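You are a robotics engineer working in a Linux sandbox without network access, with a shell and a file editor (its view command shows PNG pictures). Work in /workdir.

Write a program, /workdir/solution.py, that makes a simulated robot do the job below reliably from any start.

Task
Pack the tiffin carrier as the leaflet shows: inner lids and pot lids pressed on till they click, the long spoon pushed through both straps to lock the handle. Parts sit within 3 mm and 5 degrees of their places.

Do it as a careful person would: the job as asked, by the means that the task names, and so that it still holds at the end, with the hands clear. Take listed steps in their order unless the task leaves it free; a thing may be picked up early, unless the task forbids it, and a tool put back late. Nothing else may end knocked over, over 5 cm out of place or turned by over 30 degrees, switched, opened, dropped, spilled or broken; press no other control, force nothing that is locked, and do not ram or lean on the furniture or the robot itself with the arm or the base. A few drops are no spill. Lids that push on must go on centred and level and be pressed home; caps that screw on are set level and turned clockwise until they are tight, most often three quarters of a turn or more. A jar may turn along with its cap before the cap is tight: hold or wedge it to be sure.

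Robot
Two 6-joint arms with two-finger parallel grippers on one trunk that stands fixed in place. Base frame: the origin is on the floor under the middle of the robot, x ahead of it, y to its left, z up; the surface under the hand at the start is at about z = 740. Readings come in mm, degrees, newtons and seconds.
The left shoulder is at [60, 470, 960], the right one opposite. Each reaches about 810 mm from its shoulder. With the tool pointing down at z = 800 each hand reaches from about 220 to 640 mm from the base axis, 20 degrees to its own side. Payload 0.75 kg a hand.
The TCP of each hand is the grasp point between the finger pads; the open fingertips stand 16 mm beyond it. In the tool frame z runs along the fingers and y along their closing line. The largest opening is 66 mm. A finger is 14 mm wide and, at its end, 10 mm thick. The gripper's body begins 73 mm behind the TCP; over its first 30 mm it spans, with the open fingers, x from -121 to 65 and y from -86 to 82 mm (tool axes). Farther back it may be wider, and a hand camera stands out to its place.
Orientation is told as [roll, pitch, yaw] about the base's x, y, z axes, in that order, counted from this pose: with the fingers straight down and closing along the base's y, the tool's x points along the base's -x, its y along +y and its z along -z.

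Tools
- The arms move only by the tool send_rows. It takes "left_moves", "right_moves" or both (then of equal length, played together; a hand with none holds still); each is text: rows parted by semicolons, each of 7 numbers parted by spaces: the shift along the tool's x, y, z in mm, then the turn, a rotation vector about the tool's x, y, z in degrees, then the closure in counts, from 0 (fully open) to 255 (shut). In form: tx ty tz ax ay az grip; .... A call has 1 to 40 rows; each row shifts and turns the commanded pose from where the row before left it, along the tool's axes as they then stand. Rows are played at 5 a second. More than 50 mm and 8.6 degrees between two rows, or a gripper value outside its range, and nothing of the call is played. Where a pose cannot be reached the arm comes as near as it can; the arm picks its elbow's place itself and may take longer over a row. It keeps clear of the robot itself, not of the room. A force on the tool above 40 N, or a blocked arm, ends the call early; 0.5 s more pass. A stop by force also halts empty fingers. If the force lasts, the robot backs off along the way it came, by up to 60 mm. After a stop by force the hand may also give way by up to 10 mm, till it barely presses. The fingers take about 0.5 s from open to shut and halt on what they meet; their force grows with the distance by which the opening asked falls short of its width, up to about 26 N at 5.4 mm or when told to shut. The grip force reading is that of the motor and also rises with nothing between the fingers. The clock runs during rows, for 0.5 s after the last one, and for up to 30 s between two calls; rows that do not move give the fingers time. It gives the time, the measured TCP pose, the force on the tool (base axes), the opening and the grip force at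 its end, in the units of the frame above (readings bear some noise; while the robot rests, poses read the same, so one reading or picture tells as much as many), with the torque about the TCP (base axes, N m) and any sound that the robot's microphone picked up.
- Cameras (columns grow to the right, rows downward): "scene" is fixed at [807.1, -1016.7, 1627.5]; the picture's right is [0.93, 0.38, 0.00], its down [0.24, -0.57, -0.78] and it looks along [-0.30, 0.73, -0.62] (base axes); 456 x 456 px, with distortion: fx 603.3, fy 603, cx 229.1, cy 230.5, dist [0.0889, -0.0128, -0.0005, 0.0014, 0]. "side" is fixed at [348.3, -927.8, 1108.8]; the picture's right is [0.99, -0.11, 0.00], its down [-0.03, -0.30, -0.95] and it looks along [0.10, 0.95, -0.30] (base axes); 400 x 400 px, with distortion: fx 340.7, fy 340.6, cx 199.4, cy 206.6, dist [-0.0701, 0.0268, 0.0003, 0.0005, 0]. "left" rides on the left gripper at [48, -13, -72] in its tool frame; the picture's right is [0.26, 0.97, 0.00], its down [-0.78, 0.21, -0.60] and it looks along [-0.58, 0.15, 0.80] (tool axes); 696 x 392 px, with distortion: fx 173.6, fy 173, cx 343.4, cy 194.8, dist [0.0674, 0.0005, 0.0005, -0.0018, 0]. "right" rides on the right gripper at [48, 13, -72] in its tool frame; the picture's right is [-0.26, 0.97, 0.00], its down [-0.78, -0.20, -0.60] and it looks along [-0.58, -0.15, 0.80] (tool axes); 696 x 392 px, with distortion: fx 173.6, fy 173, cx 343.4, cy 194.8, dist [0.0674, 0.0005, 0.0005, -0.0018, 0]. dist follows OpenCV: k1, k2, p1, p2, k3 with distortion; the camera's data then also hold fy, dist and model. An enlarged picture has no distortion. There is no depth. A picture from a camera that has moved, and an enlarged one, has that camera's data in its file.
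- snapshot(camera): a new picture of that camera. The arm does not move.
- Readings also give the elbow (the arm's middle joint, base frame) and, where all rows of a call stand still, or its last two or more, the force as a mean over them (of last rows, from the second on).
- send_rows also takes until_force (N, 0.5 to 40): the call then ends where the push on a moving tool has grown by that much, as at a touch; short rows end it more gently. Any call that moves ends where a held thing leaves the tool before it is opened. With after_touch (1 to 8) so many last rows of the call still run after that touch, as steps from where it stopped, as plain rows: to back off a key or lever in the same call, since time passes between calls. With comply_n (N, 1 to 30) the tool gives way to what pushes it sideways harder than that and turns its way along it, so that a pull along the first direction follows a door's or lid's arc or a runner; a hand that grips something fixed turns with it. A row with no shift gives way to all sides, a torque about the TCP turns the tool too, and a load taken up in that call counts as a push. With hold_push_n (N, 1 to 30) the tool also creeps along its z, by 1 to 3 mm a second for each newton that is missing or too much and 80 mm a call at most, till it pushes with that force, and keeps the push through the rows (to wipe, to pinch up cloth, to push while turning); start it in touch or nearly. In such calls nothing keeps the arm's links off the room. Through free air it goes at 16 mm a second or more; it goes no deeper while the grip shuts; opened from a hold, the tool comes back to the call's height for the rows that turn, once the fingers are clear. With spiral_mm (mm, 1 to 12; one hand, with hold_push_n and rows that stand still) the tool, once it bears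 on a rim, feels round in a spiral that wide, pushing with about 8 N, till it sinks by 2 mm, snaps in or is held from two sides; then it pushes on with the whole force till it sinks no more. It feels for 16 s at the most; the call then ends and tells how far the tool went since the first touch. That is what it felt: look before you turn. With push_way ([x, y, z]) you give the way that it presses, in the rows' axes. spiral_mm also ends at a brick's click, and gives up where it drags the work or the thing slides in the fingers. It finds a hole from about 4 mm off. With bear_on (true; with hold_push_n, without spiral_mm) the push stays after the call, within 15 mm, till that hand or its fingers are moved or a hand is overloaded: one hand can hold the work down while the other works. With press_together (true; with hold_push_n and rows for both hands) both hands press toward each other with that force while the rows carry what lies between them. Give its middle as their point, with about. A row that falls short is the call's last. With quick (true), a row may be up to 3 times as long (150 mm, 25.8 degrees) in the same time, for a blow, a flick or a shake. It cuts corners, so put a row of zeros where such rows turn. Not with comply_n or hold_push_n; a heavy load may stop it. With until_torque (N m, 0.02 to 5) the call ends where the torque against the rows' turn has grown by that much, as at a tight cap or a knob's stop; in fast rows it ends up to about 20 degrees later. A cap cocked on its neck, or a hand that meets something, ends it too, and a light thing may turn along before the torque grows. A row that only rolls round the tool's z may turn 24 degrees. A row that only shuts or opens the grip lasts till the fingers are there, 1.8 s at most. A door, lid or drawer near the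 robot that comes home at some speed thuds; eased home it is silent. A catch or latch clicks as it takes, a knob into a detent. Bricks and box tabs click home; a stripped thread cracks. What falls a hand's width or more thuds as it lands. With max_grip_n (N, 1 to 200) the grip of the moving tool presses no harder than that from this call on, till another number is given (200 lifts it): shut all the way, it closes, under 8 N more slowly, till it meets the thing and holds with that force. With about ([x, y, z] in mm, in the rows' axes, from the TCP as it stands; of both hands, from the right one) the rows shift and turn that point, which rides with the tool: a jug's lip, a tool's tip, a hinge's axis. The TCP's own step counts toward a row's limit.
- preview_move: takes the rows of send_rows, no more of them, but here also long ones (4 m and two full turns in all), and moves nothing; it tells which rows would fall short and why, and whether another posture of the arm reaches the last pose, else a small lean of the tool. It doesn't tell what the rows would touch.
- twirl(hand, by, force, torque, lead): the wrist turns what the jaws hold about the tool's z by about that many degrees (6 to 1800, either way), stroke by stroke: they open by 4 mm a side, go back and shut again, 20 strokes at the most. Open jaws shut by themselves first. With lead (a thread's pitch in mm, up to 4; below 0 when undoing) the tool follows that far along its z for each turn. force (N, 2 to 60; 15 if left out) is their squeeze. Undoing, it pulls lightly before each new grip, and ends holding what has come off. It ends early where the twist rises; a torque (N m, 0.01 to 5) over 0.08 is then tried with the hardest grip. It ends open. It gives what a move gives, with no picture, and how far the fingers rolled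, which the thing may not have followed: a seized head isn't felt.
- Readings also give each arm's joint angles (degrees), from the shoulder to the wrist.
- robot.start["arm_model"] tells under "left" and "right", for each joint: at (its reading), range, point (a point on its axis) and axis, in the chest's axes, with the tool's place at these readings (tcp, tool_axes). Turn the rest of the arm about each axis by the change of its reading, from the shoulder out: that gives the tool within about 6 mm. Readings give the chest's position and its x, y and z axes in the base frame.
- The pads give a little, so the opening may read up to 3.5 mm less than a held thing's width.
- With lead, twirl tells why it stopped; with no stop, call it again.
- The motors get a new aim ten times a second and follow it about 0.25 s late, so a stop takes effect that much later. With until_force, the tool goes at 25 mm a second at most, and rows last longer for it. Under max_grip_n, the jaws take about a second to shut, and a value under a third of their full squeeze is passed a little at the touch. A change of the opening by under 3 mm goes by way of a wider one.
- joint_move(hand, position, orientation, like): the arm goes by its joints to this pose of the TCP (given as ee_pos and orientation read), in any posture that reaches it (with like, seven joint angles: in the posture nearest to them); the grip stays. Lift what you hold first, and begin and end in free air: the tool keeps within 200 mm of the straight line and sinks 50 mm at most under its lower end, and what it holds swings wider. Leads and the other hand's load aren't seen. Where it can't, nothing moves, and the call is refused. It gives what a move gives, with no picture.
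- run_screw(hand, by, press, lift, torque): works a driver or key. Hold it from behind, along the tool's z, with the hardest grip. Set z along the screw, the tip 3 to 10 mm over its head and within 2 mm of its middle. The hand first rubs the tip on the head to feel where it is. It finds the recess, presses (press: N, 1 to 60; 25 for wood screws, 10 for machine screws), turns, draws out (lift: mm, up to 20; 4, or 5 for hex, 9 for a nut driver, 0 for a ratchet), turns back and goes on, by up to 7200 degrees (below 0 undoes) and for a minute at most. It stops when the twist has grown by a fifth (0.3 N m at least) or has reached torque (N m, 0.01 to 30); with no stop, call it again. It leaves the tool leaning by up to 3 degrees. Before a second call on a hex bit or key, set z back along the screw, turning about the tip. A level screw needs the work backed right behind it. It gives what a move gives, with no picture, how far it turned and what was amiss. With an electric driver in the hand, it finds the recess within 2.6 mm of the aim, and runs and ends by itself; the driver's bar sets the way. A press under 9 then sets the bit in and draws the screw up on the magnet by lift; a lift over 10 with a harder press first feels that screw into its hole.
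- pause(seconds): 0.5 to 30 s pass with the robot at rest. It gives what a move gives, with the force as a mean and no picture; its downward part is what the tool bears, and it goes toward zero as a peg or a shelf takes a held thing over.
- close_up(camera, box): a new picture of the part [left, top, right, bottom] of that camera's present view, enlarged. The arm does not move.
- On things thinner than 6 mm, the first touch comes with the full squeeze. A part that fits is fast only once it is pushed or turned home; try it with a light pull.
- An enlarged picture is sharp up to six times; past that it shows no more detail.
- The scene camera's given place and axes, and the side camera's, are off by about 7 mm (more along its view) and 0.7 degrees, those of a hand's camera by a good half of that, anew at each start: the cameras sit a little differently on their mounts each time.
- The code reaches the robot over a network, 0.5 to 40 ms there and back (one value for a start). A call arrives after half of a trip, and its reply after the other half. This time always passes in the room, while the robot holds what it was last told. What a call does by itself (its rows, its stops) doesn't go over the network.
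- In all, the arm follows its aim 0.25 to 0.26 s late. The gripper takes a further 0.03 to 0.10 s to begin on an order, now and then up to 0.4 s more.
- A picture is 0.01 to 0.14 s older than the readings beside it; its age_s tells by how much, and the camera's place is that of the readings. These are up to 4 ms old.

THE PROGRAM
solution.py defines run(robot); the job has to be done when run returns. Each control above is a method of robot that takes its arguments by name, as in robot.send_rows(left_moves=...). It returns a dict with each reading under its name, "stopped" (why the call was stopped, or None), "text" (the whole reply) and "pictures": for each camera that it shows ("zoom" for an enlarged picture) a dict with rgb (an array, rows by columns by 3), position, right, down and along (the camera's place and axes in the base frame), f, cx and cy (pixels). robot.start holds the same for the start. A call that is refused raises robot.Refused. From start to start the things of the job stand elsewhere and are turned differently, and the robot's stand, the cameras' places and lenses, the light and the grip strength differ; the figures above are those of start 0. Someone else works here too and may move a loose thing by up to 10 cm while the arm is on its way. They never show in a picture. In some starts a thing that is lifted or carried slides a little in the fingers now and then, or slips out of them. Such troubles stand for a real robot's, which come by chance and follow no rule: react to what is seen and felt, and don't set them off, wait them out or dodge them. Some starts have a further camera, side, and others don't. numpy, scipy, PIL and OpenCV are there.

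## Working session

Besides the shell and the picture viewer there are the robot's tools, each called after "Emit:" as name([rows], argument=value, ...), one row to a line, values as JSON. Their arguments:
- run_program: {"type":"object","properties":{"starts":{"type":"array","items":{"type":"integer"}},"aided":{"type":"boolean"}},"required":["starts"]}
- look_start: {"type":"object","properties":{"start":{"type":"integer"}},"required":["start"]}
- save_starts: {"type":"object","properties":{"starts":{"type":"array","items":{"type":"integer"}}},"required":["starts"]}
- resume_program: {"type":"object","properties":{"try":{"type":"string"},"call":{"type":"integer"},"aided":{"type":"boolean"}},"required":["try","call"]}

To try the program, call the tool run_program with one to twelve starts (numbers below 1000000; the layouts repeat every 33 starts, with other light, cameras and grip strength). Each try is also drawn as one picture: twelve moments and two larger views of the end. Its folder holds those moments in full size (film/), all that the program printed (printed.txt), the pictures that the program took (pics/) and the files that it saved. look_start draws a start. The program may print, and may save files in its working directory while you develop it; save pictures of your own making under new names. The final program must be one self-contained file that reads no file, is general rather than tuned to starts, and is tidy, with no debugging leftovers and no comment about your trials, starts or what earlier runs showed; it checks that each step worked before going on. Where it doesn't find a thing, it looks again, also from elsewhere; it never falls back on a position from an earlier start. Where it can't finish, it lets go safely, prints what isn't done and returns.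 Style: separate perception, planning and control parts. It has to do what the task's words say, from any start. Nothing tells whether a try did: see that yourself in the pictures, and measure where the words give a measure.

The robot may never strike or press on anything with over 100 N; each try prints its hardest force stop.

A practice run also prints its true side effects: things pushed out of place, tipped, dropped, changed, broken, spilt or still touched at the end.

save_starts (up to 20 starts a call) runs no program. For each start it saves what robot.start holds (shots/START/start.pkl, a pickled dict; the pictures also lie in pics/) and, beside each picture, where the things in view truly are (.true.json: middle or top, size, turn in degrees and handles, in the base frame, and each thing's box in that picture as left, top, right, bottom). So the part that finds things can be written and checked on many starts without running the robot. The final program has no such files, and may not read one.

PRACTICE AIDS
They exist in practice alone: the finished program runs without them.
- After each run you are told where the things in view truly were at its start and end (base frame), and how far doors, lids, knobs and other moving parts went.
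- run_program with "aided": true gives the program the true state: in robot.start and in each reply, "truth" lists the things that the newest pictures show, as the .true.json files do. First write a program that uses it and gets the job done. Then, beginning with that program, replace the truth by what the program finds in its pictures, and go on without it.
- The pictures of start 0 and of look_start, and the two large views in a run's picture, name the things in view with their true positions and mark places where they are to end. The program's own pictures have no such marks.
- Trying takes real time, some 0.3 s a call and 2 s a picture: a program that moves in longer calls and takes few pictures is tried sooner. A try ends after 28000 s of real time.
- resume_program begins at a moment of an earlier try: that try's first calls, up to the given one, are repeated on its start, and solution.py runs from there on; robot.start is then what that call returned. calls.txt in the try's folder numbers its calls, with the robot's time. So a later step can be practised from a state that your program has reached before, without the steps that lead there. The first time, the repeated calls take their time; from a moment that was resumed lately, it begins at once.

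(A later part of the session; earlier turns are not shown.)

```bash
cd /workdir; cat src/f_control.py; cat dev/logger.py; cat dev/build.sh; cat dev/insp.py
```

```text
# ======================================================================================
# Control: one arm
# ======================================================================================

class Mishap(Exception):
    """Something did not go as planned."""


class NoWay(Mishap):
    """No clear way was found, and nothing has moved."""


class Link:
    """The robot, with its newest readings and the sounds since they were last cleared."""

    def __init__(self, robot):
        self.robot, self.readings, self.sounds = robot, robot.start, ""

    def play(self, side, rows):
        try:
            self.readings = self.robot.send_rows(**{side + "_moves": ";".join(rows)})
        except self.robot.Refused as refusal:
            raise Mishap(f"a move was refused ({refusal})")
        self.sounds += str(self.readings.get("heard") or "")
        return self.readings["stopped"]

    def picture(self, camera, place, points=None):
        """A picture from a camera that has a pose, enlarged on some points as far as they allow."""
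        lens = self.robot.start["pictures"][camera]
        size = np.array(lens["rgb"].shape[1::-1])
        seen = apply(inv(place), np.zeros((0, 3)) if points is None else points)
        seen = seen[(seen[:, 2] > 20) & (np.abs(seen[:, :2]) < 0.45 * size / lens["f"] * seen[:, 2:]).all(1)]
        low, high = np.zeros(2), size
        if len(seen):
            matrix = np.array([[lens["f"], 0, lens["cx"]], [0, lens["fy"], lens["cy"]], [0, 0, 1]])
            pixels = cv2.projectPoints(seen, np.zeros(3), np.zeros(3), matrix, np.array(lens["dist"], float))[0][:, 0]
            margin = 6 + 14 * lens["f"] / np.median(seen[:, 2])
            half = size / 2 * np.clip(((np.ptp(pixels, axis=0) + margin) / size).max(), 1 / 6, 1)
            middle = np.clip((pixels.min(0) + pixels.max(0)) / 2, half, size - half)
            low, high = middle - half, middle + half
        return self.robot.close_up(camera=camera, box=[int(edge) for edge in (*low, *high)])["pictures"]["zoom"]

    def tool(self, side):
        attitude = Rotation.from_euler("xyz", self.readings[side + "_orientation"], degrees=True).as_matrix()
        return pose(attitude @ DOWN[:3, :3], self.readings[side + "_ee_pos"])


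def paced(keys, speed):
    """One pose a row along a path, at no more than `speed` mm a row, and slowly at its ends and corners."""
    poses = densify(keys, 1.0, rad(0.3))
    steps = np.diff(poses[:, :3, 3], axis=0)
    turns = np.arccos(np.clip((np.einsum("nij,nij->n", poses[1:, :3, :3], poses[:-1, :3, :3]) - 1) / 2, -1, 1))
    lengths = np.maximum(np.maximum(norm(steps, axis=1), 280 * turns), 1e-6)
    along = np.r_[0, np.cumsum(lengths)]
    limits = np.full(len(along), float(speed))
    limits[[0, -1]] = min(4, speed)
    real = np.nonzero(norm(steps, axis=1) > 0.05)[0]
    kinks = norm(np.diff(unit(steps[real]), axis=0), axis=1)
    limits[real[1:]] = np.clip(6 / (kinks + 1e-6), min(4, speed), speed)
    speeds = np.sqrt((limits**2 + 14 * np.abs(along[:, None] - along)).min(1))
    times = np.r_[0, np.cumsum(2 * lengths / (speeds[1:] + speeds[:-1]))]
    count = max(1, int(np.ceil(times[-1] - 0.01)))
    return poses[np.minimum(np.searchsorted(times, np.arange(1, count + 1) * times[-1] / count - 1e-9), len(times) - 1)]


class Arm:
    """Moves one hand to true poses, making up for its soft joints' sag and play, and takes its pictures."""
    PLAY = rad([0.12, 0.78, 0.4, 0.13, 0.18, 0.13])
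    STIFFNESS = deg([2000, 4500, 2300, 900, 1200, 300])

    def __init__(self, link, side):
        self.link, self.side = link, side
        self.model = ArmModel(side, inv(link.tool(side)) @ camera_pose(link.robot.start["pictures"][side]))
        self.command, self.sag, self.lead, self.closure = self.joints, np.zeros(6), np.zeros(6), 0
        self.aimed = self.joints

    @property
    def joints(self):
        return inverse(self.side, self.link.tool(self.side))

    @property
    def pose(self):
        return self.model.tool(self.joints)

    @property
    def width(self):
        return self.link.readings[self.side + "_grip_width"]

    def send(self, commands):
        poses = forward(self.side, np.array([self.command, *commands]))
        steps = [untwist(inv(A) @ B) for A, B in zip(poses[:-1], poses[1:])]
        rows = [" ".join(f"{v:.4f}" for v in (*step[:3], *deg(step[3:]))) + f" {self.closure}" for step in steps]
        for first in range(0, len(rows), 40):
            stopped = self.link.play(self.side, rows[first:first + 40])
            if stopped:
                self.command = self.aimed = self.joints
                raise Mishap(stopped)
            self.command = commands[min(first + 40, len(rows)) - 1]

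    def drive(self, path):
        """Runs through joint angles, leading each joint by its play in the way that it turns."""
        commands = []
        for q in path:
            change = q - self.aimed
            self.lead = self.lead + np.clip(np.abs(change) / rad(0.12), 0, 1) * (np.sign(change) * self.PLAY - self.lead)
            self.aimed = q
            commands.append(q + self.lead + self.sag)
        self.send(commands)

    def move(self, *poses, speed=32):
        """Moves through free air, and learns from where the hand ends how the joints sag."""
        self.aimed = begun = self.joints
        self.lead = np.clip(self.command - begun - self.sag, -self.PLAY, self.PLAY)
        self.sag = self.command - begun - self.lead
        self.drive(self.model.joints(paced([self.pose, *poses], speed)))
        turned = np.abs(self.joints - begun)
        gain = np.select([turned > rad(3), turned > rad(0.15)], [0.8, 0.4], 0.25)
        self.sag = self.sag + gain * (self.aimed - self.joints)

    def glide(self, goal, way, distances):
        """Closes in on a pose by short moves, each of which mends the sideways error of the last."""
        for distance in distances:
            self.move(shift(*way * distance) @ goal, speed=4)

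    def bear(self, goal, force=0.0):
        """Goes to a pose while in touch with something, and bears down on it with a force (N)."""
        q = self.model.joints(goal)
        aim = q - force * jacobian(self.side, q, goal[:3, 3])[2] / self.STIFFNESS
        size = separation(forward(self.side, aim), forward(self.side, self.aimed))[0]
        self.drive(np.linspace(self.aimed, aim, int(size / 2.5) + 2)[1:])

    def relax(self):
        """Stops pushing any way, so that the hand stays where it is when it lets go."""
        self.aimed, self.lead = self.joints, np.zeros(6)
        self.send([self.aimed + self.sag])

    def sink(self, goal, height):
        """Goes down to a pose from a height over it, unless the hand is held up; returns the height that is left."""
        for aim in np.arange(height, -6, -6):
            self.bear(shift(z=aim) @ goal)
            if self.pose[2, 3] - goal[2, 3] > aim + 5:
                break
        return self.pose[2, 3] - goal[2, 3]

    def grip(self, opening):
        self.closure = int(round(np.interp(opening, [0, 10, 17, 33, 49, 66], [255, 220, 190, 128, 64, 0])))
        self.send([self.command])

    def snap(self, points=None):
        return self.link.picture(self.side, self.pose @ self.model.mount(), points)

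    def look(self, points=None):
        return View(self.snap(points), self.model, max(self.width, 0))


# ---------------- development log ----------------
import pickle,time,traceback
np.set_printoptions(linewidth=220,suppress=True,precision=1)
LOG=open('log.txt','w'); EV=[]; G={'truth':{},'n':0,'pics':0}
def say(*a):
    print('[%d %.0f]'%(G['n'],G['job'].link.readings['t']),*a,file=LOG,flush=True)
def f1(v): return '('+' '.join('%.1f'%x for x in np.ravel(v))+')'
def tru(thing,near=None):
    c=[t for t in G.get('now') or [] if NAME.get(t['name'],t['name']) in (thing.name,thing.kind)]
    if not c: return None
    ref=thing.place if near is None else near
    t=min(c,key=lambda t:norm(np.array(t['centre'])-ref)); p=np.array(t['centre'],float)
    if thing.kind=='frame': p[2]=750
    elif thing.kind!='spoon': p[2]-=thing.shape.height/2
    return p,t
def mid(thing,T=None):
    T=thing.pose if T is None else T
    if thing.kind=='frame': return T[:3,3]
    return T[:3,3] if thing.kind=='spoon' else apply(T,[0,0,thing.shape.height/2])-[0,0,thing.shape.height/2]
def wrapm(cls,name,before=None,after=None):
    old=getattr(cls,name)
    def new(self,*a,**k):
        if before: before(self,*a,**k)
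        r=old(self,*a,**k)
        if after:
            try: after(self,r,*a,**k)
            except Exception: say('logger',traceback.format_exc()[-300:])
        return r
    setattr(cls,name,new)
class Spy:
    def __init__(s,robot): s.robot=robot; s.start=robot.start; s.Refused=robot.Refused
    def send_rows(s,**k): return s.robot.send_rows(**k)
    def close_up(s,camera,box):
        r=s.robot.close_up(camera=camera,box=box); G['n']+=1; G['pics']+=1; p=r['pictures']['zoom']; p['index']=G['pics']
        G['now']=(G.get('now') or [])*G.get('fresh',0)+(r.get('truth') or []); G['fresh']=1
        EV.append(('pic',G['n'],dict({k:v for k,v in p.items() if k!='rgb'},cam=camera,truth=r.get('truth'))))
        return r
def _play(self,r,side,rows):
    G['n']+=1; G['fresh']=0
    if r or self.readings.get('heard'): say('   !!',r,self.readings.get('heard'))
wrapm(Link,'play',after=_play)
def _vinit(self,r,picture,*a,**k): self.index=picture['index']
wrapm(View,'read',after=_vinit)
NM={id(v):k for k,v in SHAPES.items()}
def _winit(w,r,picture,camera,views,doubt=1): w.idle=[vrec(v) for v in views[1:]]
wrapm(Watch,'__init__',after=_winit)
def vrec(v): return dict(index=v.index,camera=v.camera(),idle=v.idle) if isinstance(v,Watch) else dict(index=v.index,opening=v.opening,error=v.model.error.copy(),told=v.model.told_mount)
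def state(t): return [(x.name,x.kind,x.pose.copy(),x.packed,x.closed) for x in t.things]
def tag(t): return '%s%d/%d'%('' if t.found else 'FAIL',t.seen,100*t.agreement)
_follow=follow
def follow(views,parts,start,spread,others,pivot,guesses=()):
    t=_follow(views,parts,start,spread,others,pivot,guesses); T=t.pose() if t.found else None
    EV.append(('follow',G['n'],dict(views=[vrec(v) for v in views],parts=[(NM[id(s)],p) for s,p in parts],start=start,spread=spread,pivot=pivot,out=T,others=[([(NM[id(s)],p) for s,p in o.parts],o.pose()) for o in others],step=G['job'].steps[0].name)))
    G.setdefault('fits',[]).append(tag(t)); return t
def _watch(j,r,view,thing): G['watches']=[vrec(w) for w in r]
wrapm(Job,'watch',after=_watch)
def _sight0(j,views,thing,all_round=False): G.pop('watches',None); G['pend']=dict(views=[vrec(v) for v in views],before=state(j.table),board=j.table.board,thing=j.table.things.index(thing),step=j.step.name)
def _sight(j,r,views,thing,all_round=False):
    if 'watches' in G and len(views)==2: G['pend']['views']+=G['watches']
    else: G.pop('pend')
wrapm(Job,'sight_carrier',before=_sight0,after=_sight)
def _see(t,r,views,thing,spread,pivot=None,watches=(),guesses=()):
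    e=G.pop('pend',None)
    if e: e.update(spread=spread,pivot=pivot,after=state(t)); EV.append(('round',G['n'],e)); G['fits'].append('='+tag(r)); G['seen']=thing.pose.copy()
wrapm(Table,'see',after=_see)
_gone=gone_along
def gone_along(*a):
    r=_gone(*a); say('     carrier went',r); return r
wrapm(Table,'lines_up',after=lambda t,r,w,*a: G.setdefault('fits',[]).append('W%s%.0f'%('' if r else 'FAIL',norm(apply(twist(w.model.error),apply(inv(w.camera()),t.frame.place))-apply(inv(w.camera()),t.frame.place)))))
wrapm(Table,'take_stock',before=lambda t,views,step: EV.append(('stock',G['n'],dict(views=[vrec(v) for v in views],before=state(t),board=t.board,step=step.name))))
def _route(r,out):
    if out is None: EV.append(('noway',G['n'],dict(things=state(G['job'].table),board=r.room.board,side=r.side,ends=r.poses(r.ends),opening=r.opening,load=r.load and (NM[id(r.load[0])],r.load[1]),held=G['job'].hold and G['job'].table.things.index(G['job'].hold.thing)))); say('   no way',f1(r.end_rooms))
    elif r.load: say('     route',len(out),'high',int((np.array([(T@r.load[1])[2,3] for T in out])>820).sum()))
wrapm(Router,'route',after=_route)
def fits(): return ' '.join(G.pop('fits',[])[-7:])
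def _survey(j,r):
    say('survey missing',r,'board',f1(j.table.board[:2,3]),*[h[0]+f1(deg(a.model.error[:6]))+f1(a.model.error[9:12]) for h,a in j.arms.items()])
    say('   ',' '.join('%s%s%s'%(t.name,f1(t.place),'^%d'%deg(lean_of(t.pose)) if lean_of(t.pose)>.04 else '') for t in j.table.things))
wrapm(Job,'survey',after=_survey)
def _pick0(j,thing,plan): say('== pick',thing.name,plan.side,'rating %.0f'%plan.rating,'tilt %.0f'%deg(lean_of(plan.pick@DOWN)),'heading %.0f>%.0f'%(deg(yaw_of(plan.pick@DOWN)),deg(yaw_of(plan.place@DOWN))),'again'*thing.packed); G['was']=thing.pose.copy()
def _hinit(h,r,arm,thing,grasp):
    s=replace(thing.shape,samples=360).symmetries()@grasp.pose; e=min((untwist(inv(T)@inv(h.inside)) for T in s),key=lambda e:norm(e[3:]))
    say('   grasp: seen-survey',f1(thing.place-G['was'][:3,3]),'tool err',f1(e[:3]),'width',arm.width,fits()); G['in0']=h.inside
wrapm(Job,'approach',before=_pick0); wrapm(Hold,'__init__',after=_hinit)
def inhand(h):
    d=untwist(inv(G['in0'])@h.inside); G['in0']=h.inside; t=tru(h.thing,h.pose[:3,3])
    return 'hand'+f1(d[:3])+f1(deg(d[3:]))+' lean %.1f'%deg(lean_of(h.pose))+('/%s'%t[1].get('tilt') if t else '')
wrapm(Job,'lift',after=lambda j,r: say('   lifted',*((inhand(j.hold),'w',j.hold.arm.width) if r else ('SET BACK',)),fits()))
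def _align(j,r,place,all_round=False,play=1):
    step=j.step; h=j.hold; fr=j.table.frame; rel=mid(h.thing,h.pose)-j.seat[:3,3]; ref=j.vessel if j.vessel and not j.vessel.closed else fr; a,b=tru(h.thing,h.pose[:3,3]),tru(ref); s=''
    if a and b:
        true=a[0]-np.r_[b[0][:2],750+step.seat[2,3]]-(0 if ref is not fr else upright(fr.pose)[:3,:3]@(inv(fr.pose)@j.seat)[:3,3]*[1,1,0]); s='ERR'+f1(rel-true)
    say('   align'+'*'*all_round,f1(rel),s,inhand(h),'fr',f1(fr.place),'%.1f %.1f'%(deg(lean_of(fr.pose)),deg(yaw_of(fr.pose))),fits())
wrapm(Job,'align',after=_align)
def _bear(a,r,goal,force=0): say('     bear %.0f'%force,f1(a.pose[:3,3]-goal[:3,3]),'F',f1(a.link.readings[a.side+'_force']))
wrapm(Arm,'bear',after=_bear)
def _glide(a,r,goal,way,d): say('     glide',f1(a.pose[:3,3]-goal[:3,3]-way*d[-1]))
wrapm(Arm,'glide',after=_glide)
def _send0(a,commands): G['cmd']=(a,commands[-1],commands[0])
def _send(a,r,commands):
    d=separation(forward(a.side,a.command),forward(a.side,a.joints))[0]
    if d>G.get('lagmax',18): G['lagmax']=d; say('     lag %.0f'%d,f1(deg(a.joints)),f1(deg(a.command-a.joints)))
wrapm(Arm,'send',before=_send0,after=_send)
def _inspect(j,r,t,arm):
    a,b=tru(t),tru(j.table.frame); fr=j.table.frame.pose; s=''; step=j.step; off=inv(fr@step.seat)@G['seen'] 
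    if a and b: s='TRUE'+f1(upright(fr)[:3,:3].T@(a[0]-b[0])-step.seat[:3,3])+' tilt %s frame %s %s'%(a[1].get('tilt'),f1(b[0][:2]),b[1]['yaw'])
    say('   inspect',r,'stack',' '.join('%.0f,%.0f'%tuple(upright(fr)[:2,:2].T@(tru(x)[0]-b[0])[:2]) for x in j.table.things if x.packed and x.kind=='tier' and b and tru(x)),'|',f1(off[:3,3]),'%.1f'%deg(lean_of(off)),s,fits())
wrapm(Job,'sits',after=_inspect)
wrapm(Job,'put_down',before=lambda j,spot,plan: say('   put down at',f1(spot[:3,3])))
def _minit(m,r,text):
    say('   MISHAP',text,fits(),*(('q',f1(deg(G['cmd'][0].joints)),'first',f1(deg(G['cmd'][2])),'last',f1(deg(G['cmd'][1])),'F',f1(G['job'].link.readings[G['cmd'][0].side+'_force'])) if 'stopped' in text else ())); G['mis']=G.get('mis',0)+1
    if G['mis']>7: raise Abort()
Mishap.__init__=lambda self,text:(Exception.__init__(self,text),_minit(self,None,text))[0]
wrapm(Job,'__init__',after=lambda j,r,robot: G.update(job=j))
class Abort(BaseException): pass
def traced(name):
    old=getattr(Job,name)
    def new(self,*a):
        try: return old(self,*a)
        except Mishap: raise
        except Exception:
            say('   BUG',traceback.format_exc()[-900:]); G['mis']=G.get('mis',0)+2
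            if G['mis']>7: raise Abort()
            raise
    setattr(Job,name,new)
for _n in('attempt','survey','let_go'): traced(_n)
_run=run
def run(robot):
    try: _run(Spy(robot))
    except Abort: print('aborted')
    except Exception: print(traceback.format_exc()[-700:])
    finally: pickle.dump(EV,open('events.pkl','wb')); say('end cpu %.0f'%time.process_time())
#!/bin/bash
cd /workdir; cat src/[a-g]_*.py > solution.py
if [ "$1" = dev ]; then head -2 dev/truthworld.py >> solution.py; cat dev/logger.py $2 >> solution.py; fi
python3 -c "exec(open('solution.py').read())"
import sys,re,glob,numpy as np
np.set_printoptions(precision=1,suppress=True,linewidth=200)
rows={}; per={}
for f in sorted(glob.glob('/workdir/runs/%s_start*/log.txt'%sys.argv[1])):
    s=re.findall(r'start(\d+)',f)[0]
    for l in open(f):
        m=re.search(r'== pick (.*?) (left|right) rating',l)
        if m: name,side=m[1],m[2]
        m=re.search(r'inspect (\w+).*\| \((\S+) (\S+) \S+\).*TRUE\((\S+) (\S+) ',l)
        if m:
            k='pot lid' if 'pot' in name and 'lid' in name else name.split()[-1] if 'lid' not in name else name
            v=np.array(m.groups()[1:],float); rows.setdefault((k,side),[]).append(np.r_[v,m[1]=='True']); per.setdefault((s,side),[]).append(v[:2]-v[2:])
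for k,v in sorted(rows.items()):
    v=np.array(v); e=v[:,:2]-v[:,2:4]; a=v[v[:,4]>0]
    print('%-24s n%3d rej%2d'%(k,len(v),(v[:,4]==0).sum()),'est-true mean',e.mean(0),'sd',e.std(0),'| true mean',a[:,2:4].mean(0),'sd',a[:,2:4].std(0),'| est mean',a[:,:2].mean(0),'sd',a[:,:2].std(0))
print(' '.join('%s%s%s'%(k[0],k[1][0],np.mean(v,0)) for k,v in per.items()))
```

```bash
cd /workdir; cat src/b_things.py
```

```text
# ======================================================================================
# The things: sizes, bodies and grasps
# ======================================================================================
# A round thing has its origin under its middle. The frame's, the handle's and the spoon's x
# runs along the line through the two straps, towards the spoon's bowl.

BOARD_TOP, TABLE_TOP = 750.0, 740.0
BOARD_HALF = np.array([430.0, 175.0])
STRAP_AT, STRAP_HALF, STRAP_TOP, STRAP_HOLE = 61.5, 9.0, 250.0, 236.0
FRAME_FLOOR, TIER_PITCH, TIER_HEIGHT, TIER_FLOOR, TIER_LEDGE = 4.0, 49.0, 54.0, 4.0, 31.0
POT_AT, POT_HEIGHT, POT_PLUG = 26.7, 25.0, 3.0
LID_HEIGHT = 28.0
HANDLE_GRIP = 46.5
SPOON_TIP, SPOON_BOWL, SPOON_DEPTH, SPOON_HOME = -100.0, 78.0, 6.0, 22.0
SPOON_ON_REST = shift(17, 0, 19)


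def lathe(profile, spacing=7.0):
    """Points on the surface that a profile of (radius, z) sweeps about z."""
    points = []
    for a, b in zip(np.array(profile[:-1], float), np.array(profile[1:], float)):
        for f in np.linspace(0, 1, int(norm(b - a) / (1.6 * spacing)) + 2):
            r, z = a + f * (b - a)
            points.append(ring(r, z, int(2 * np.pi * r / spacing) + 4))
    return np.unique(np.concatenate(points).round(2), axis=0)


def span(a, b, spacing=6.0):
    return np.linspace(a, b, int(abs(b - a) / spacing) + 2)


def rings(*levels, count=20):
    """Points on circles of (radius, z)."""
    return np.concatenate([ring(r, z, count) for r, z in levels])


def rod(*levels):
    """Points on circles of (radius, x) about the x axis."""
    return rings(*levels, count=16)[:, [2, 0, 1]]


# An edge is a row of 10: a point, the normals of the two faces that meet there, and how it looks
# (a bead is a rolled rim, which shows as a bright line).
ANY, BEAD, DARK, GREEN, BLUE = range(5)


def outline(corners, look=ANY, spacing=3.5):
    """The edges of a convex body; those that make its silhouette are chosen when it is seen."""
    hull, rows = ConvexHull(corners), []
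    normals = hull.equations[:, :3]
    for face, k in itertools.product(range(len(normals)), range(3)):
        other = hull.neighbors[face, k]
        if other > face and normals[face] @ normals[other] < 0.9999:
            a, b = hull.points[np.delete(hull.simplices[face], k)]
            count = max(1, round(norm(b - a) / spacing))
            rows += [np.r_[a + (i + 0.5) / count * (b - a), normals[face], normals[other], look] for i in range(count)]
    return np.array(rows)


def wire(a, b, radius):
    """The edges along a round wire between two points."""
    way = unit(np.subtract(b, a))
    circle = ring(radius, 0, 12) @ np.linalg.svd(way[None])[2][[1, 2, 0]]
    edges = outline(np.r_[a + circle, b + circle], spacing=4)
    return edges[np.abs(edges[:, 3:9].reshape(-1, 2, 3) @ way).max(1) < 0.1]


def crease(points, outwards, look=ANY):
    """A level edge that shows from every side, given its points and the way across it at each."""
    return np.c_[points, 0.01 * unit(outwards) + UP, 0.01 * unit(outwards) - UP, np.full(len(points), look)]


def rim(radius, z, count, look=ANY):
    return crease(ring(radius, z, count), ring(1, 0, count), look)


@dataclass(eq=False)
class Grasp:
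    """The tool's pose in the thing's axes, and the openings before, in and after the hold."""
    pose: np.ndarray
    open_to: float
    width: float
    free_at: float
    cost: float = 0.0


def fingertips_at(place, tilt, heading=0.0, lean=0.0):
    """The tool pose whose fingertips' lowest corner is level with the place."""
    return shift(*place) @ shift(z=6 * abs(np.sin(tilt))) @ tool(heading, tilt, lean) @ shift(z=-FINGERTIP)


TILTS = rad([-30, -15, 0, 8, 15, 22, 30, 40, 50, 58])


def tilt_cost(tilt):
    """Far tilted, the hand's camera sees a round thing edge on."""
    return 2.5 * tilt**2 - 3.0 * min(tilt, 0) + 60 * max(tilt - rad(32), 0)**2


def rim_grasps(radius, top, depth, open_to, free_at):
    """Pinches of a wall, reaching so deep below its top."""
    return [Grasp(fingertips_at((radius, way * 0.4 * depth * np.tan(tilt), top - depth), tilt, way * np.pi / 2),
                  open_to, 3.0, free_at, 2 * tilt_cost(tilt)) for tilt in TILTS for way in (1, -1)]


def middle_grasps(z, width, open_to, free_at, reach=5.0):
    """Grasps across a round thing's axis, which crosses the pads `reach` behind their tips."""
    return [Grasp(shift(x=reach * np.sin(tilt)) @ fingertips_at((0, 0, z), tilt), open_to, width, free_at,
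                  tilt_cost(tilt)) for tilt in TILTS]


def bar_grasps(place, width, open_to, free_at, leans):
    """Grasps across a part that runs along x."""
    return [Grasp(shift(*place) @ tool(np.pi, tilt, lean) @ shift(z=-6), open_to, width, free_at,
                  tilt_cost(tilt) + 6 * lean**2)
            for tilt in TILTS[2:-1] for lean in rad(leans)]


@dataclass(eq=False)
class Shape:
    """`turns` is the number of turns about z under which it looks the same; if all (0), so many `samples` are tried."""
    cloud: np.ndarray
    hulls: list
    edges: np.ndarray
    height: float
    radius: float
    grasps: list = field(default_factory=list)
    turns: int = 0
    samples: int = 36

    def symmetries(self):
        count = self.turns or self.samples
        return turn("z", np.arange(count) * 2 * np.pi / count)

    def leeway(self, sideways, height, lean, yaw):
        """How far off its pose may be, in mm and degrees; what lies on its round shaft may roll."""
        return np.array([sideways, sideways, height, max(lean, 8 * (self.turns == 1)), lean, yaw * (self.turns > 0)])


def tier_shape():
    edges = np.r_[rim(57.3, 53, 96, BEAD), outline(rings((54, 0), (58, 5), (58.4, 53), (57.6, 54.1), count=72), spacing=5)]
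    return Shape(lathe([(54, 0), (58, 5), (58, 54)]), [Hull(rings((54, 0), (58.5, 5), (58.5, 54)), hollow=True)],
                 edges, TIER_HEIGHT, 58.5, rim_grasps(57.0, TIER_HEIGHT, 14, 22, 14))


def pot_shape():
    edges = np.r_[rim(23.35, 24.1, 64, BEAD), outline(rings((21.7, 2), (24.3, 24), (23.6, 25.1), count=48))]
    return Shape(lathe([(22.2, 0), (24.5, 25)], 5), [Hull(rings((22.2, 0), (24.5, 25)), hollow=True)],
                 edges, POT_HEIGHT, 24.5, rim_grasps(23.0, POT_HEIGHT, 11, 16, 9), samples=72)


def lid_shape(radius, low, high, dome_top, knob, top, look):
    """A lid whose rim spans the heights from low to high, with a knob on its dome."""
    cloud = lathe([(radius, 0), (radius, high), (knob, dome_top), (knob, top), (0, top)])
    hulls = [Hull(rings((radius, low), (radius, high), (knob, dome_top))), Hull(rings((knob, dome_top), (knob, top)))]
    edges = outline(rings((radius, low), (radius, high), count=64), look, 6)
    return Shape(cloud, hulls, edges, top, radius, middle_grasps(dome_top + 2.5, 2 * knob, 2 * knob + 20, 2 * knob + 10))


def carrier_lid_shape():
    lid = lid_shape(58, 4, 7, 13.5, 14, LID_HEIGHT, ANY)
    knob = outline(rings((14, 13.5), (14, 26), (12.4, 27.6), count=32), DARK, 2.5)
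    return replace(lid, edges=np.r_[lid.edges, rim(58, 7, 64), knob[knob[:, 2] > 14]], samples=90)


def frame_shape():
    sides = [x + np.array([-1.5, 1.5]) for x in (-STRAP_AT, STRAP_AT)]
    straps = [np.r_[box(xs, [-9, 9], [0, STRAP_TOP - 5.5]), box(xs, [-5, 5], [STRAP_TOP])] for xs in sides]
    cloud = np.concatenate([box(xs, [-9, 0, 9], span(7, STRAP_TOP)) for xs in sides] + [lathe([(61, 3), (58, 7)])])
    bore = rod((4.65, 0))
    holes = [np.c_[bore + [x, 0, STRAP_HOLE], np.tile([face, 0, 0], (len(bore), 1)), -unit(bore), np.full(len(bore), ANY)]
             for xs in sides for x, face in zip(xs, (-1, 1))]
    foot = outline(rings((60.4, 1.8), (60.6, 4), count=64), spacing=6)
    edges = np.concatenate([outline(strap, spacing=6) for strap in straps] + holes + [foot])
    return Shape(cloud, [Hull(strap) for strap in straps], edges, STRAP_TOP, 63, turns=2)


def handle_shape():
    plate = box([-71, 71], [-16, 16], [0, 3])
    grip = rod((6.4, -31), (7.9, -29.5), (7.9, 29.5), (6.4, 31)) + [0, 0, HANDLE_GRIP]
    cloud = np.concatenate([box(span(-71, 71), [-16, 0, 16], [3]), box([-46, 46], [-13, 13], span(3, 36)),
                            box(span(-38, 38), [-7, 7], [40, 53])])
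    slots = [crease(box([x + side * 2.7], span(-9, 9, 2), [3]), np.array([[side, 0, 0]] * 11))
             for x in (-STRAP_AT, STRAP_AT) for side in (-1, 1)]
    bends = box([-1, 1], [-1, 1], [1])[:, None] * [(45.5, 11.8, 7), (44, 10.2, 34.2), (31, 3.5, 44.2)]
    legs = [wire(a, b, 1.9) for leg in bends for a, b in zip(leg[:-1], leg[1:])]
    edges = np.concatenate([outline(plate), outline(grip, DARK, 2.5), *slots, *legs])
    return Shape(cloud, [Hull(plate), Hull(grip)], edges, 54, 73,
                 bar_grasps((12, 0, HANDLE_GRIP), 16, 40, 28, [-30, -15, 0, 15, 30]), turns=2)


def spoon_shape():
    shaft = rod((1, SPOON_TIP), (3, SPOON_TIP + 7), (3, 56))
    bowl = np.r_[ring(1, 0, 32) * [22, 15, 0] + [SPOON_BOWL, 0, 0], [[SPOON_BOWL, 0, -SPOON_DEPTH]]]
    cloud = np.concatenate([box(span(SPOON_TIP, 56), [-3, 3], [3]), bowl])
    return Shape(cloud, [Hull(shaft), Hull(bowl)], np.r_[outline(shaft), outline(bowl)], 0, 100,
                 bar_grasps((SPOON_BOWL, 0, 0), 30, 50, 42, [0]), turns=1)


def rest_shape():
    base = box([-66, 66], [-17, 17], [0, 4])
    cloud = np.concatenate([box(span(-66, 66), [-17, 0, 17], [4]), box([-64, -56, 56, 64], span(-15, 15), [20])])
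    return Shape(cloud, [Hull(base)], outline(base), 20, 68, turns=2)


def board_shape():
    slab = box(*(np.outer(BOARD_HALF, [-1, 1])), [TABLE_TOP - BOARD_TOP, 0])
    return Shape(slab, [], outline(slab, BLUE, 12), 0, 0, turns=2)


SHAPES = {
    "frame": frame_shape(), "tier": tier_shape(), "pot": pot_shape(), "handle": handle_shape(),
    "inner lid": lid_shape(53.5, 0, 2, 2, 8, 17, ANY), "pot lid": lid_shape(24.5, POT_PLUG, 6, 6, 7, 20, GREEN),
    "carrier lid": carrier_lid_shape(), "spoon": spoon_shape(), "rest": rest_shape(), "board": board_shape(),
}


@dataclass(eq=False)
class Thing:
    name: str
    kind: str
    pose: np.ndarray
    packed: bool = False
    closed: bool = False

    @property
    def shape(self):
        return SHAPES[self.kind]

    @property
    def place(self):
        return self.pose[:3, 3]

    def cloud(self):
        return apply(self.pose, self.shape.cloud)


def called(things, name):
    return next((thing for thing in things if thing.name == name), None)


@dataclass
class Step:
    """One step of the leaflet: a thing, its seat in the frame's axes, and the tier or frame that it goes `into`.

    A lid that clicks names the thing that it `closes`.
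    """
    name: str
    kind: str
    seat: np.ndarray
    into: str
    closes: str = None


def leaflet():
    """The steps in their order. One that comes twice is checked again after a lid was pressed on in it or beside it."""
    rice, dal, rasam, empty, lid = FRAME_FLOOR + TIER_PITCH * np.arange(5)
    pots = empty + TIER_FLOOR
    pot_lids = pots + POT_HEIGHT - POT_PLUG
    dal_tier = Step("dal tier", "tier", shift(z=dal), "rice tier")
    rasam_tier = Step("rasam tier", "tier", shift(z=rasam), "dal tier")
    cashew_lid = Step("cashew pot's lid", "pot lid", shift(POT_AT, 0, pot_lids), "empty tier", "cashew pot")
    return [
        Step("rice tier", "tier", shift(z=rice), "frame"),
        dal_tier,
        Step("dal tier's inner lid", "inner lid", shift(z=dal + TIER_LEDGE), "dal tier", "dal tier"),
        dal_tier,
        rasam_tier,
        Step("rasam tier's inner lid", "inner lid", shift(z=rasam + TIER_LEDGE), "rasam tier", "rasam tier"),
        rasam_tier,
        Step("empty tier", "tier", shift(z=empty), "rasam tier"),
        Step("cashew pot", "pot", shift(POT_AT, 0, pots), "empty tier"),
        Step("spice pot", "pot", shift(-POT_AT, 0, pots), "empty tier"),
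        cashew_lid,
        Step("spice pot's lid", "pot lid", shift(-POT_AT, 0, pot_lids), "empty tier", "spice pot"),
        cashew_lid,
        Step("carrier lid", "carrier lid", shift(z=lid), "empty tier"),
        Step("handle", "handle", shift(z=lid + LID_HEIGHT), "frame"),
        Step("spoon", "spoon", shift(SPOON_HOME, 0, STRAP_HOLE), "frame"),
    ]


@lru_cache(maxsize=None)
def finger_hulls(opening):
    """The two fingers, in the tool's axes."""
    levels = [(FINGERTIP, 6, 0, 3), (0, 11, 0, 10), (-30, 22, 3, 21), (-50, 30, 5, 27), (-73, 26, 5, 28)]
    corners = np.concatenate([box([-w, w], [opening / 2 + a, opening / 2 + b], [z]) for z, w, a, b in levels])
    return [Hull(corners), Hull(corners * [1, -1, 1])]


@lru_cache(maxsize=None)
def jaws_hull(opening):
    """The two fingers with the gap between them."""
    return Hull(np.concatenate([finger.corners for finger in finger_hulls(opening)]))


def finger_edges(opening):
    """The two straight edges of each fingertip that stand against the background in the hand's camera."""
    back, rows = span(2, 18, 2), []
    for x, y, dx, dy, out in ((5.05, 0.5, 0.157, 0.595, (1, 0.3, 0)), (-5.0, -0.2, -0.46, 0.138, (0, -1, 0))):
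        across = unit(np.cross([dx, dy, -1], out))
        outward = unit(np.cross(across, [dx, dy, -1]))
        points = np.c_[x + dx * back, opening / 2 + y + dy * back, FINGERTIP - back]
        rows.append(np.c_[points, np.tile(np.r_[0.01 * outward + across, 0.01 * outward - across, DARK], (len(back), 1))])
    one = np.concatenate(rows)
    return np.r_[one, one * [1, -1, 1, 1, -1, 1, 1, -1, 1, 1]]


@lru_cache(maxsize=None)
def body_hulls(side):
    """The gripper's rail, motor and two cameras, in the tool's axes."""
    camera_y = 13 if side == "right" else -13
    return [Hull(box([-36, 30], [-79, 79], [-100, -73])), Hull(box([-40, 24], [-30, 30], [-200, -100])),
            Hull(box([-120, -38], [-27, 27], [-146, -97])),
            Hull(box([20, 66], [camera_y - 15, camera_y + 15], [-98, -70]))]
```

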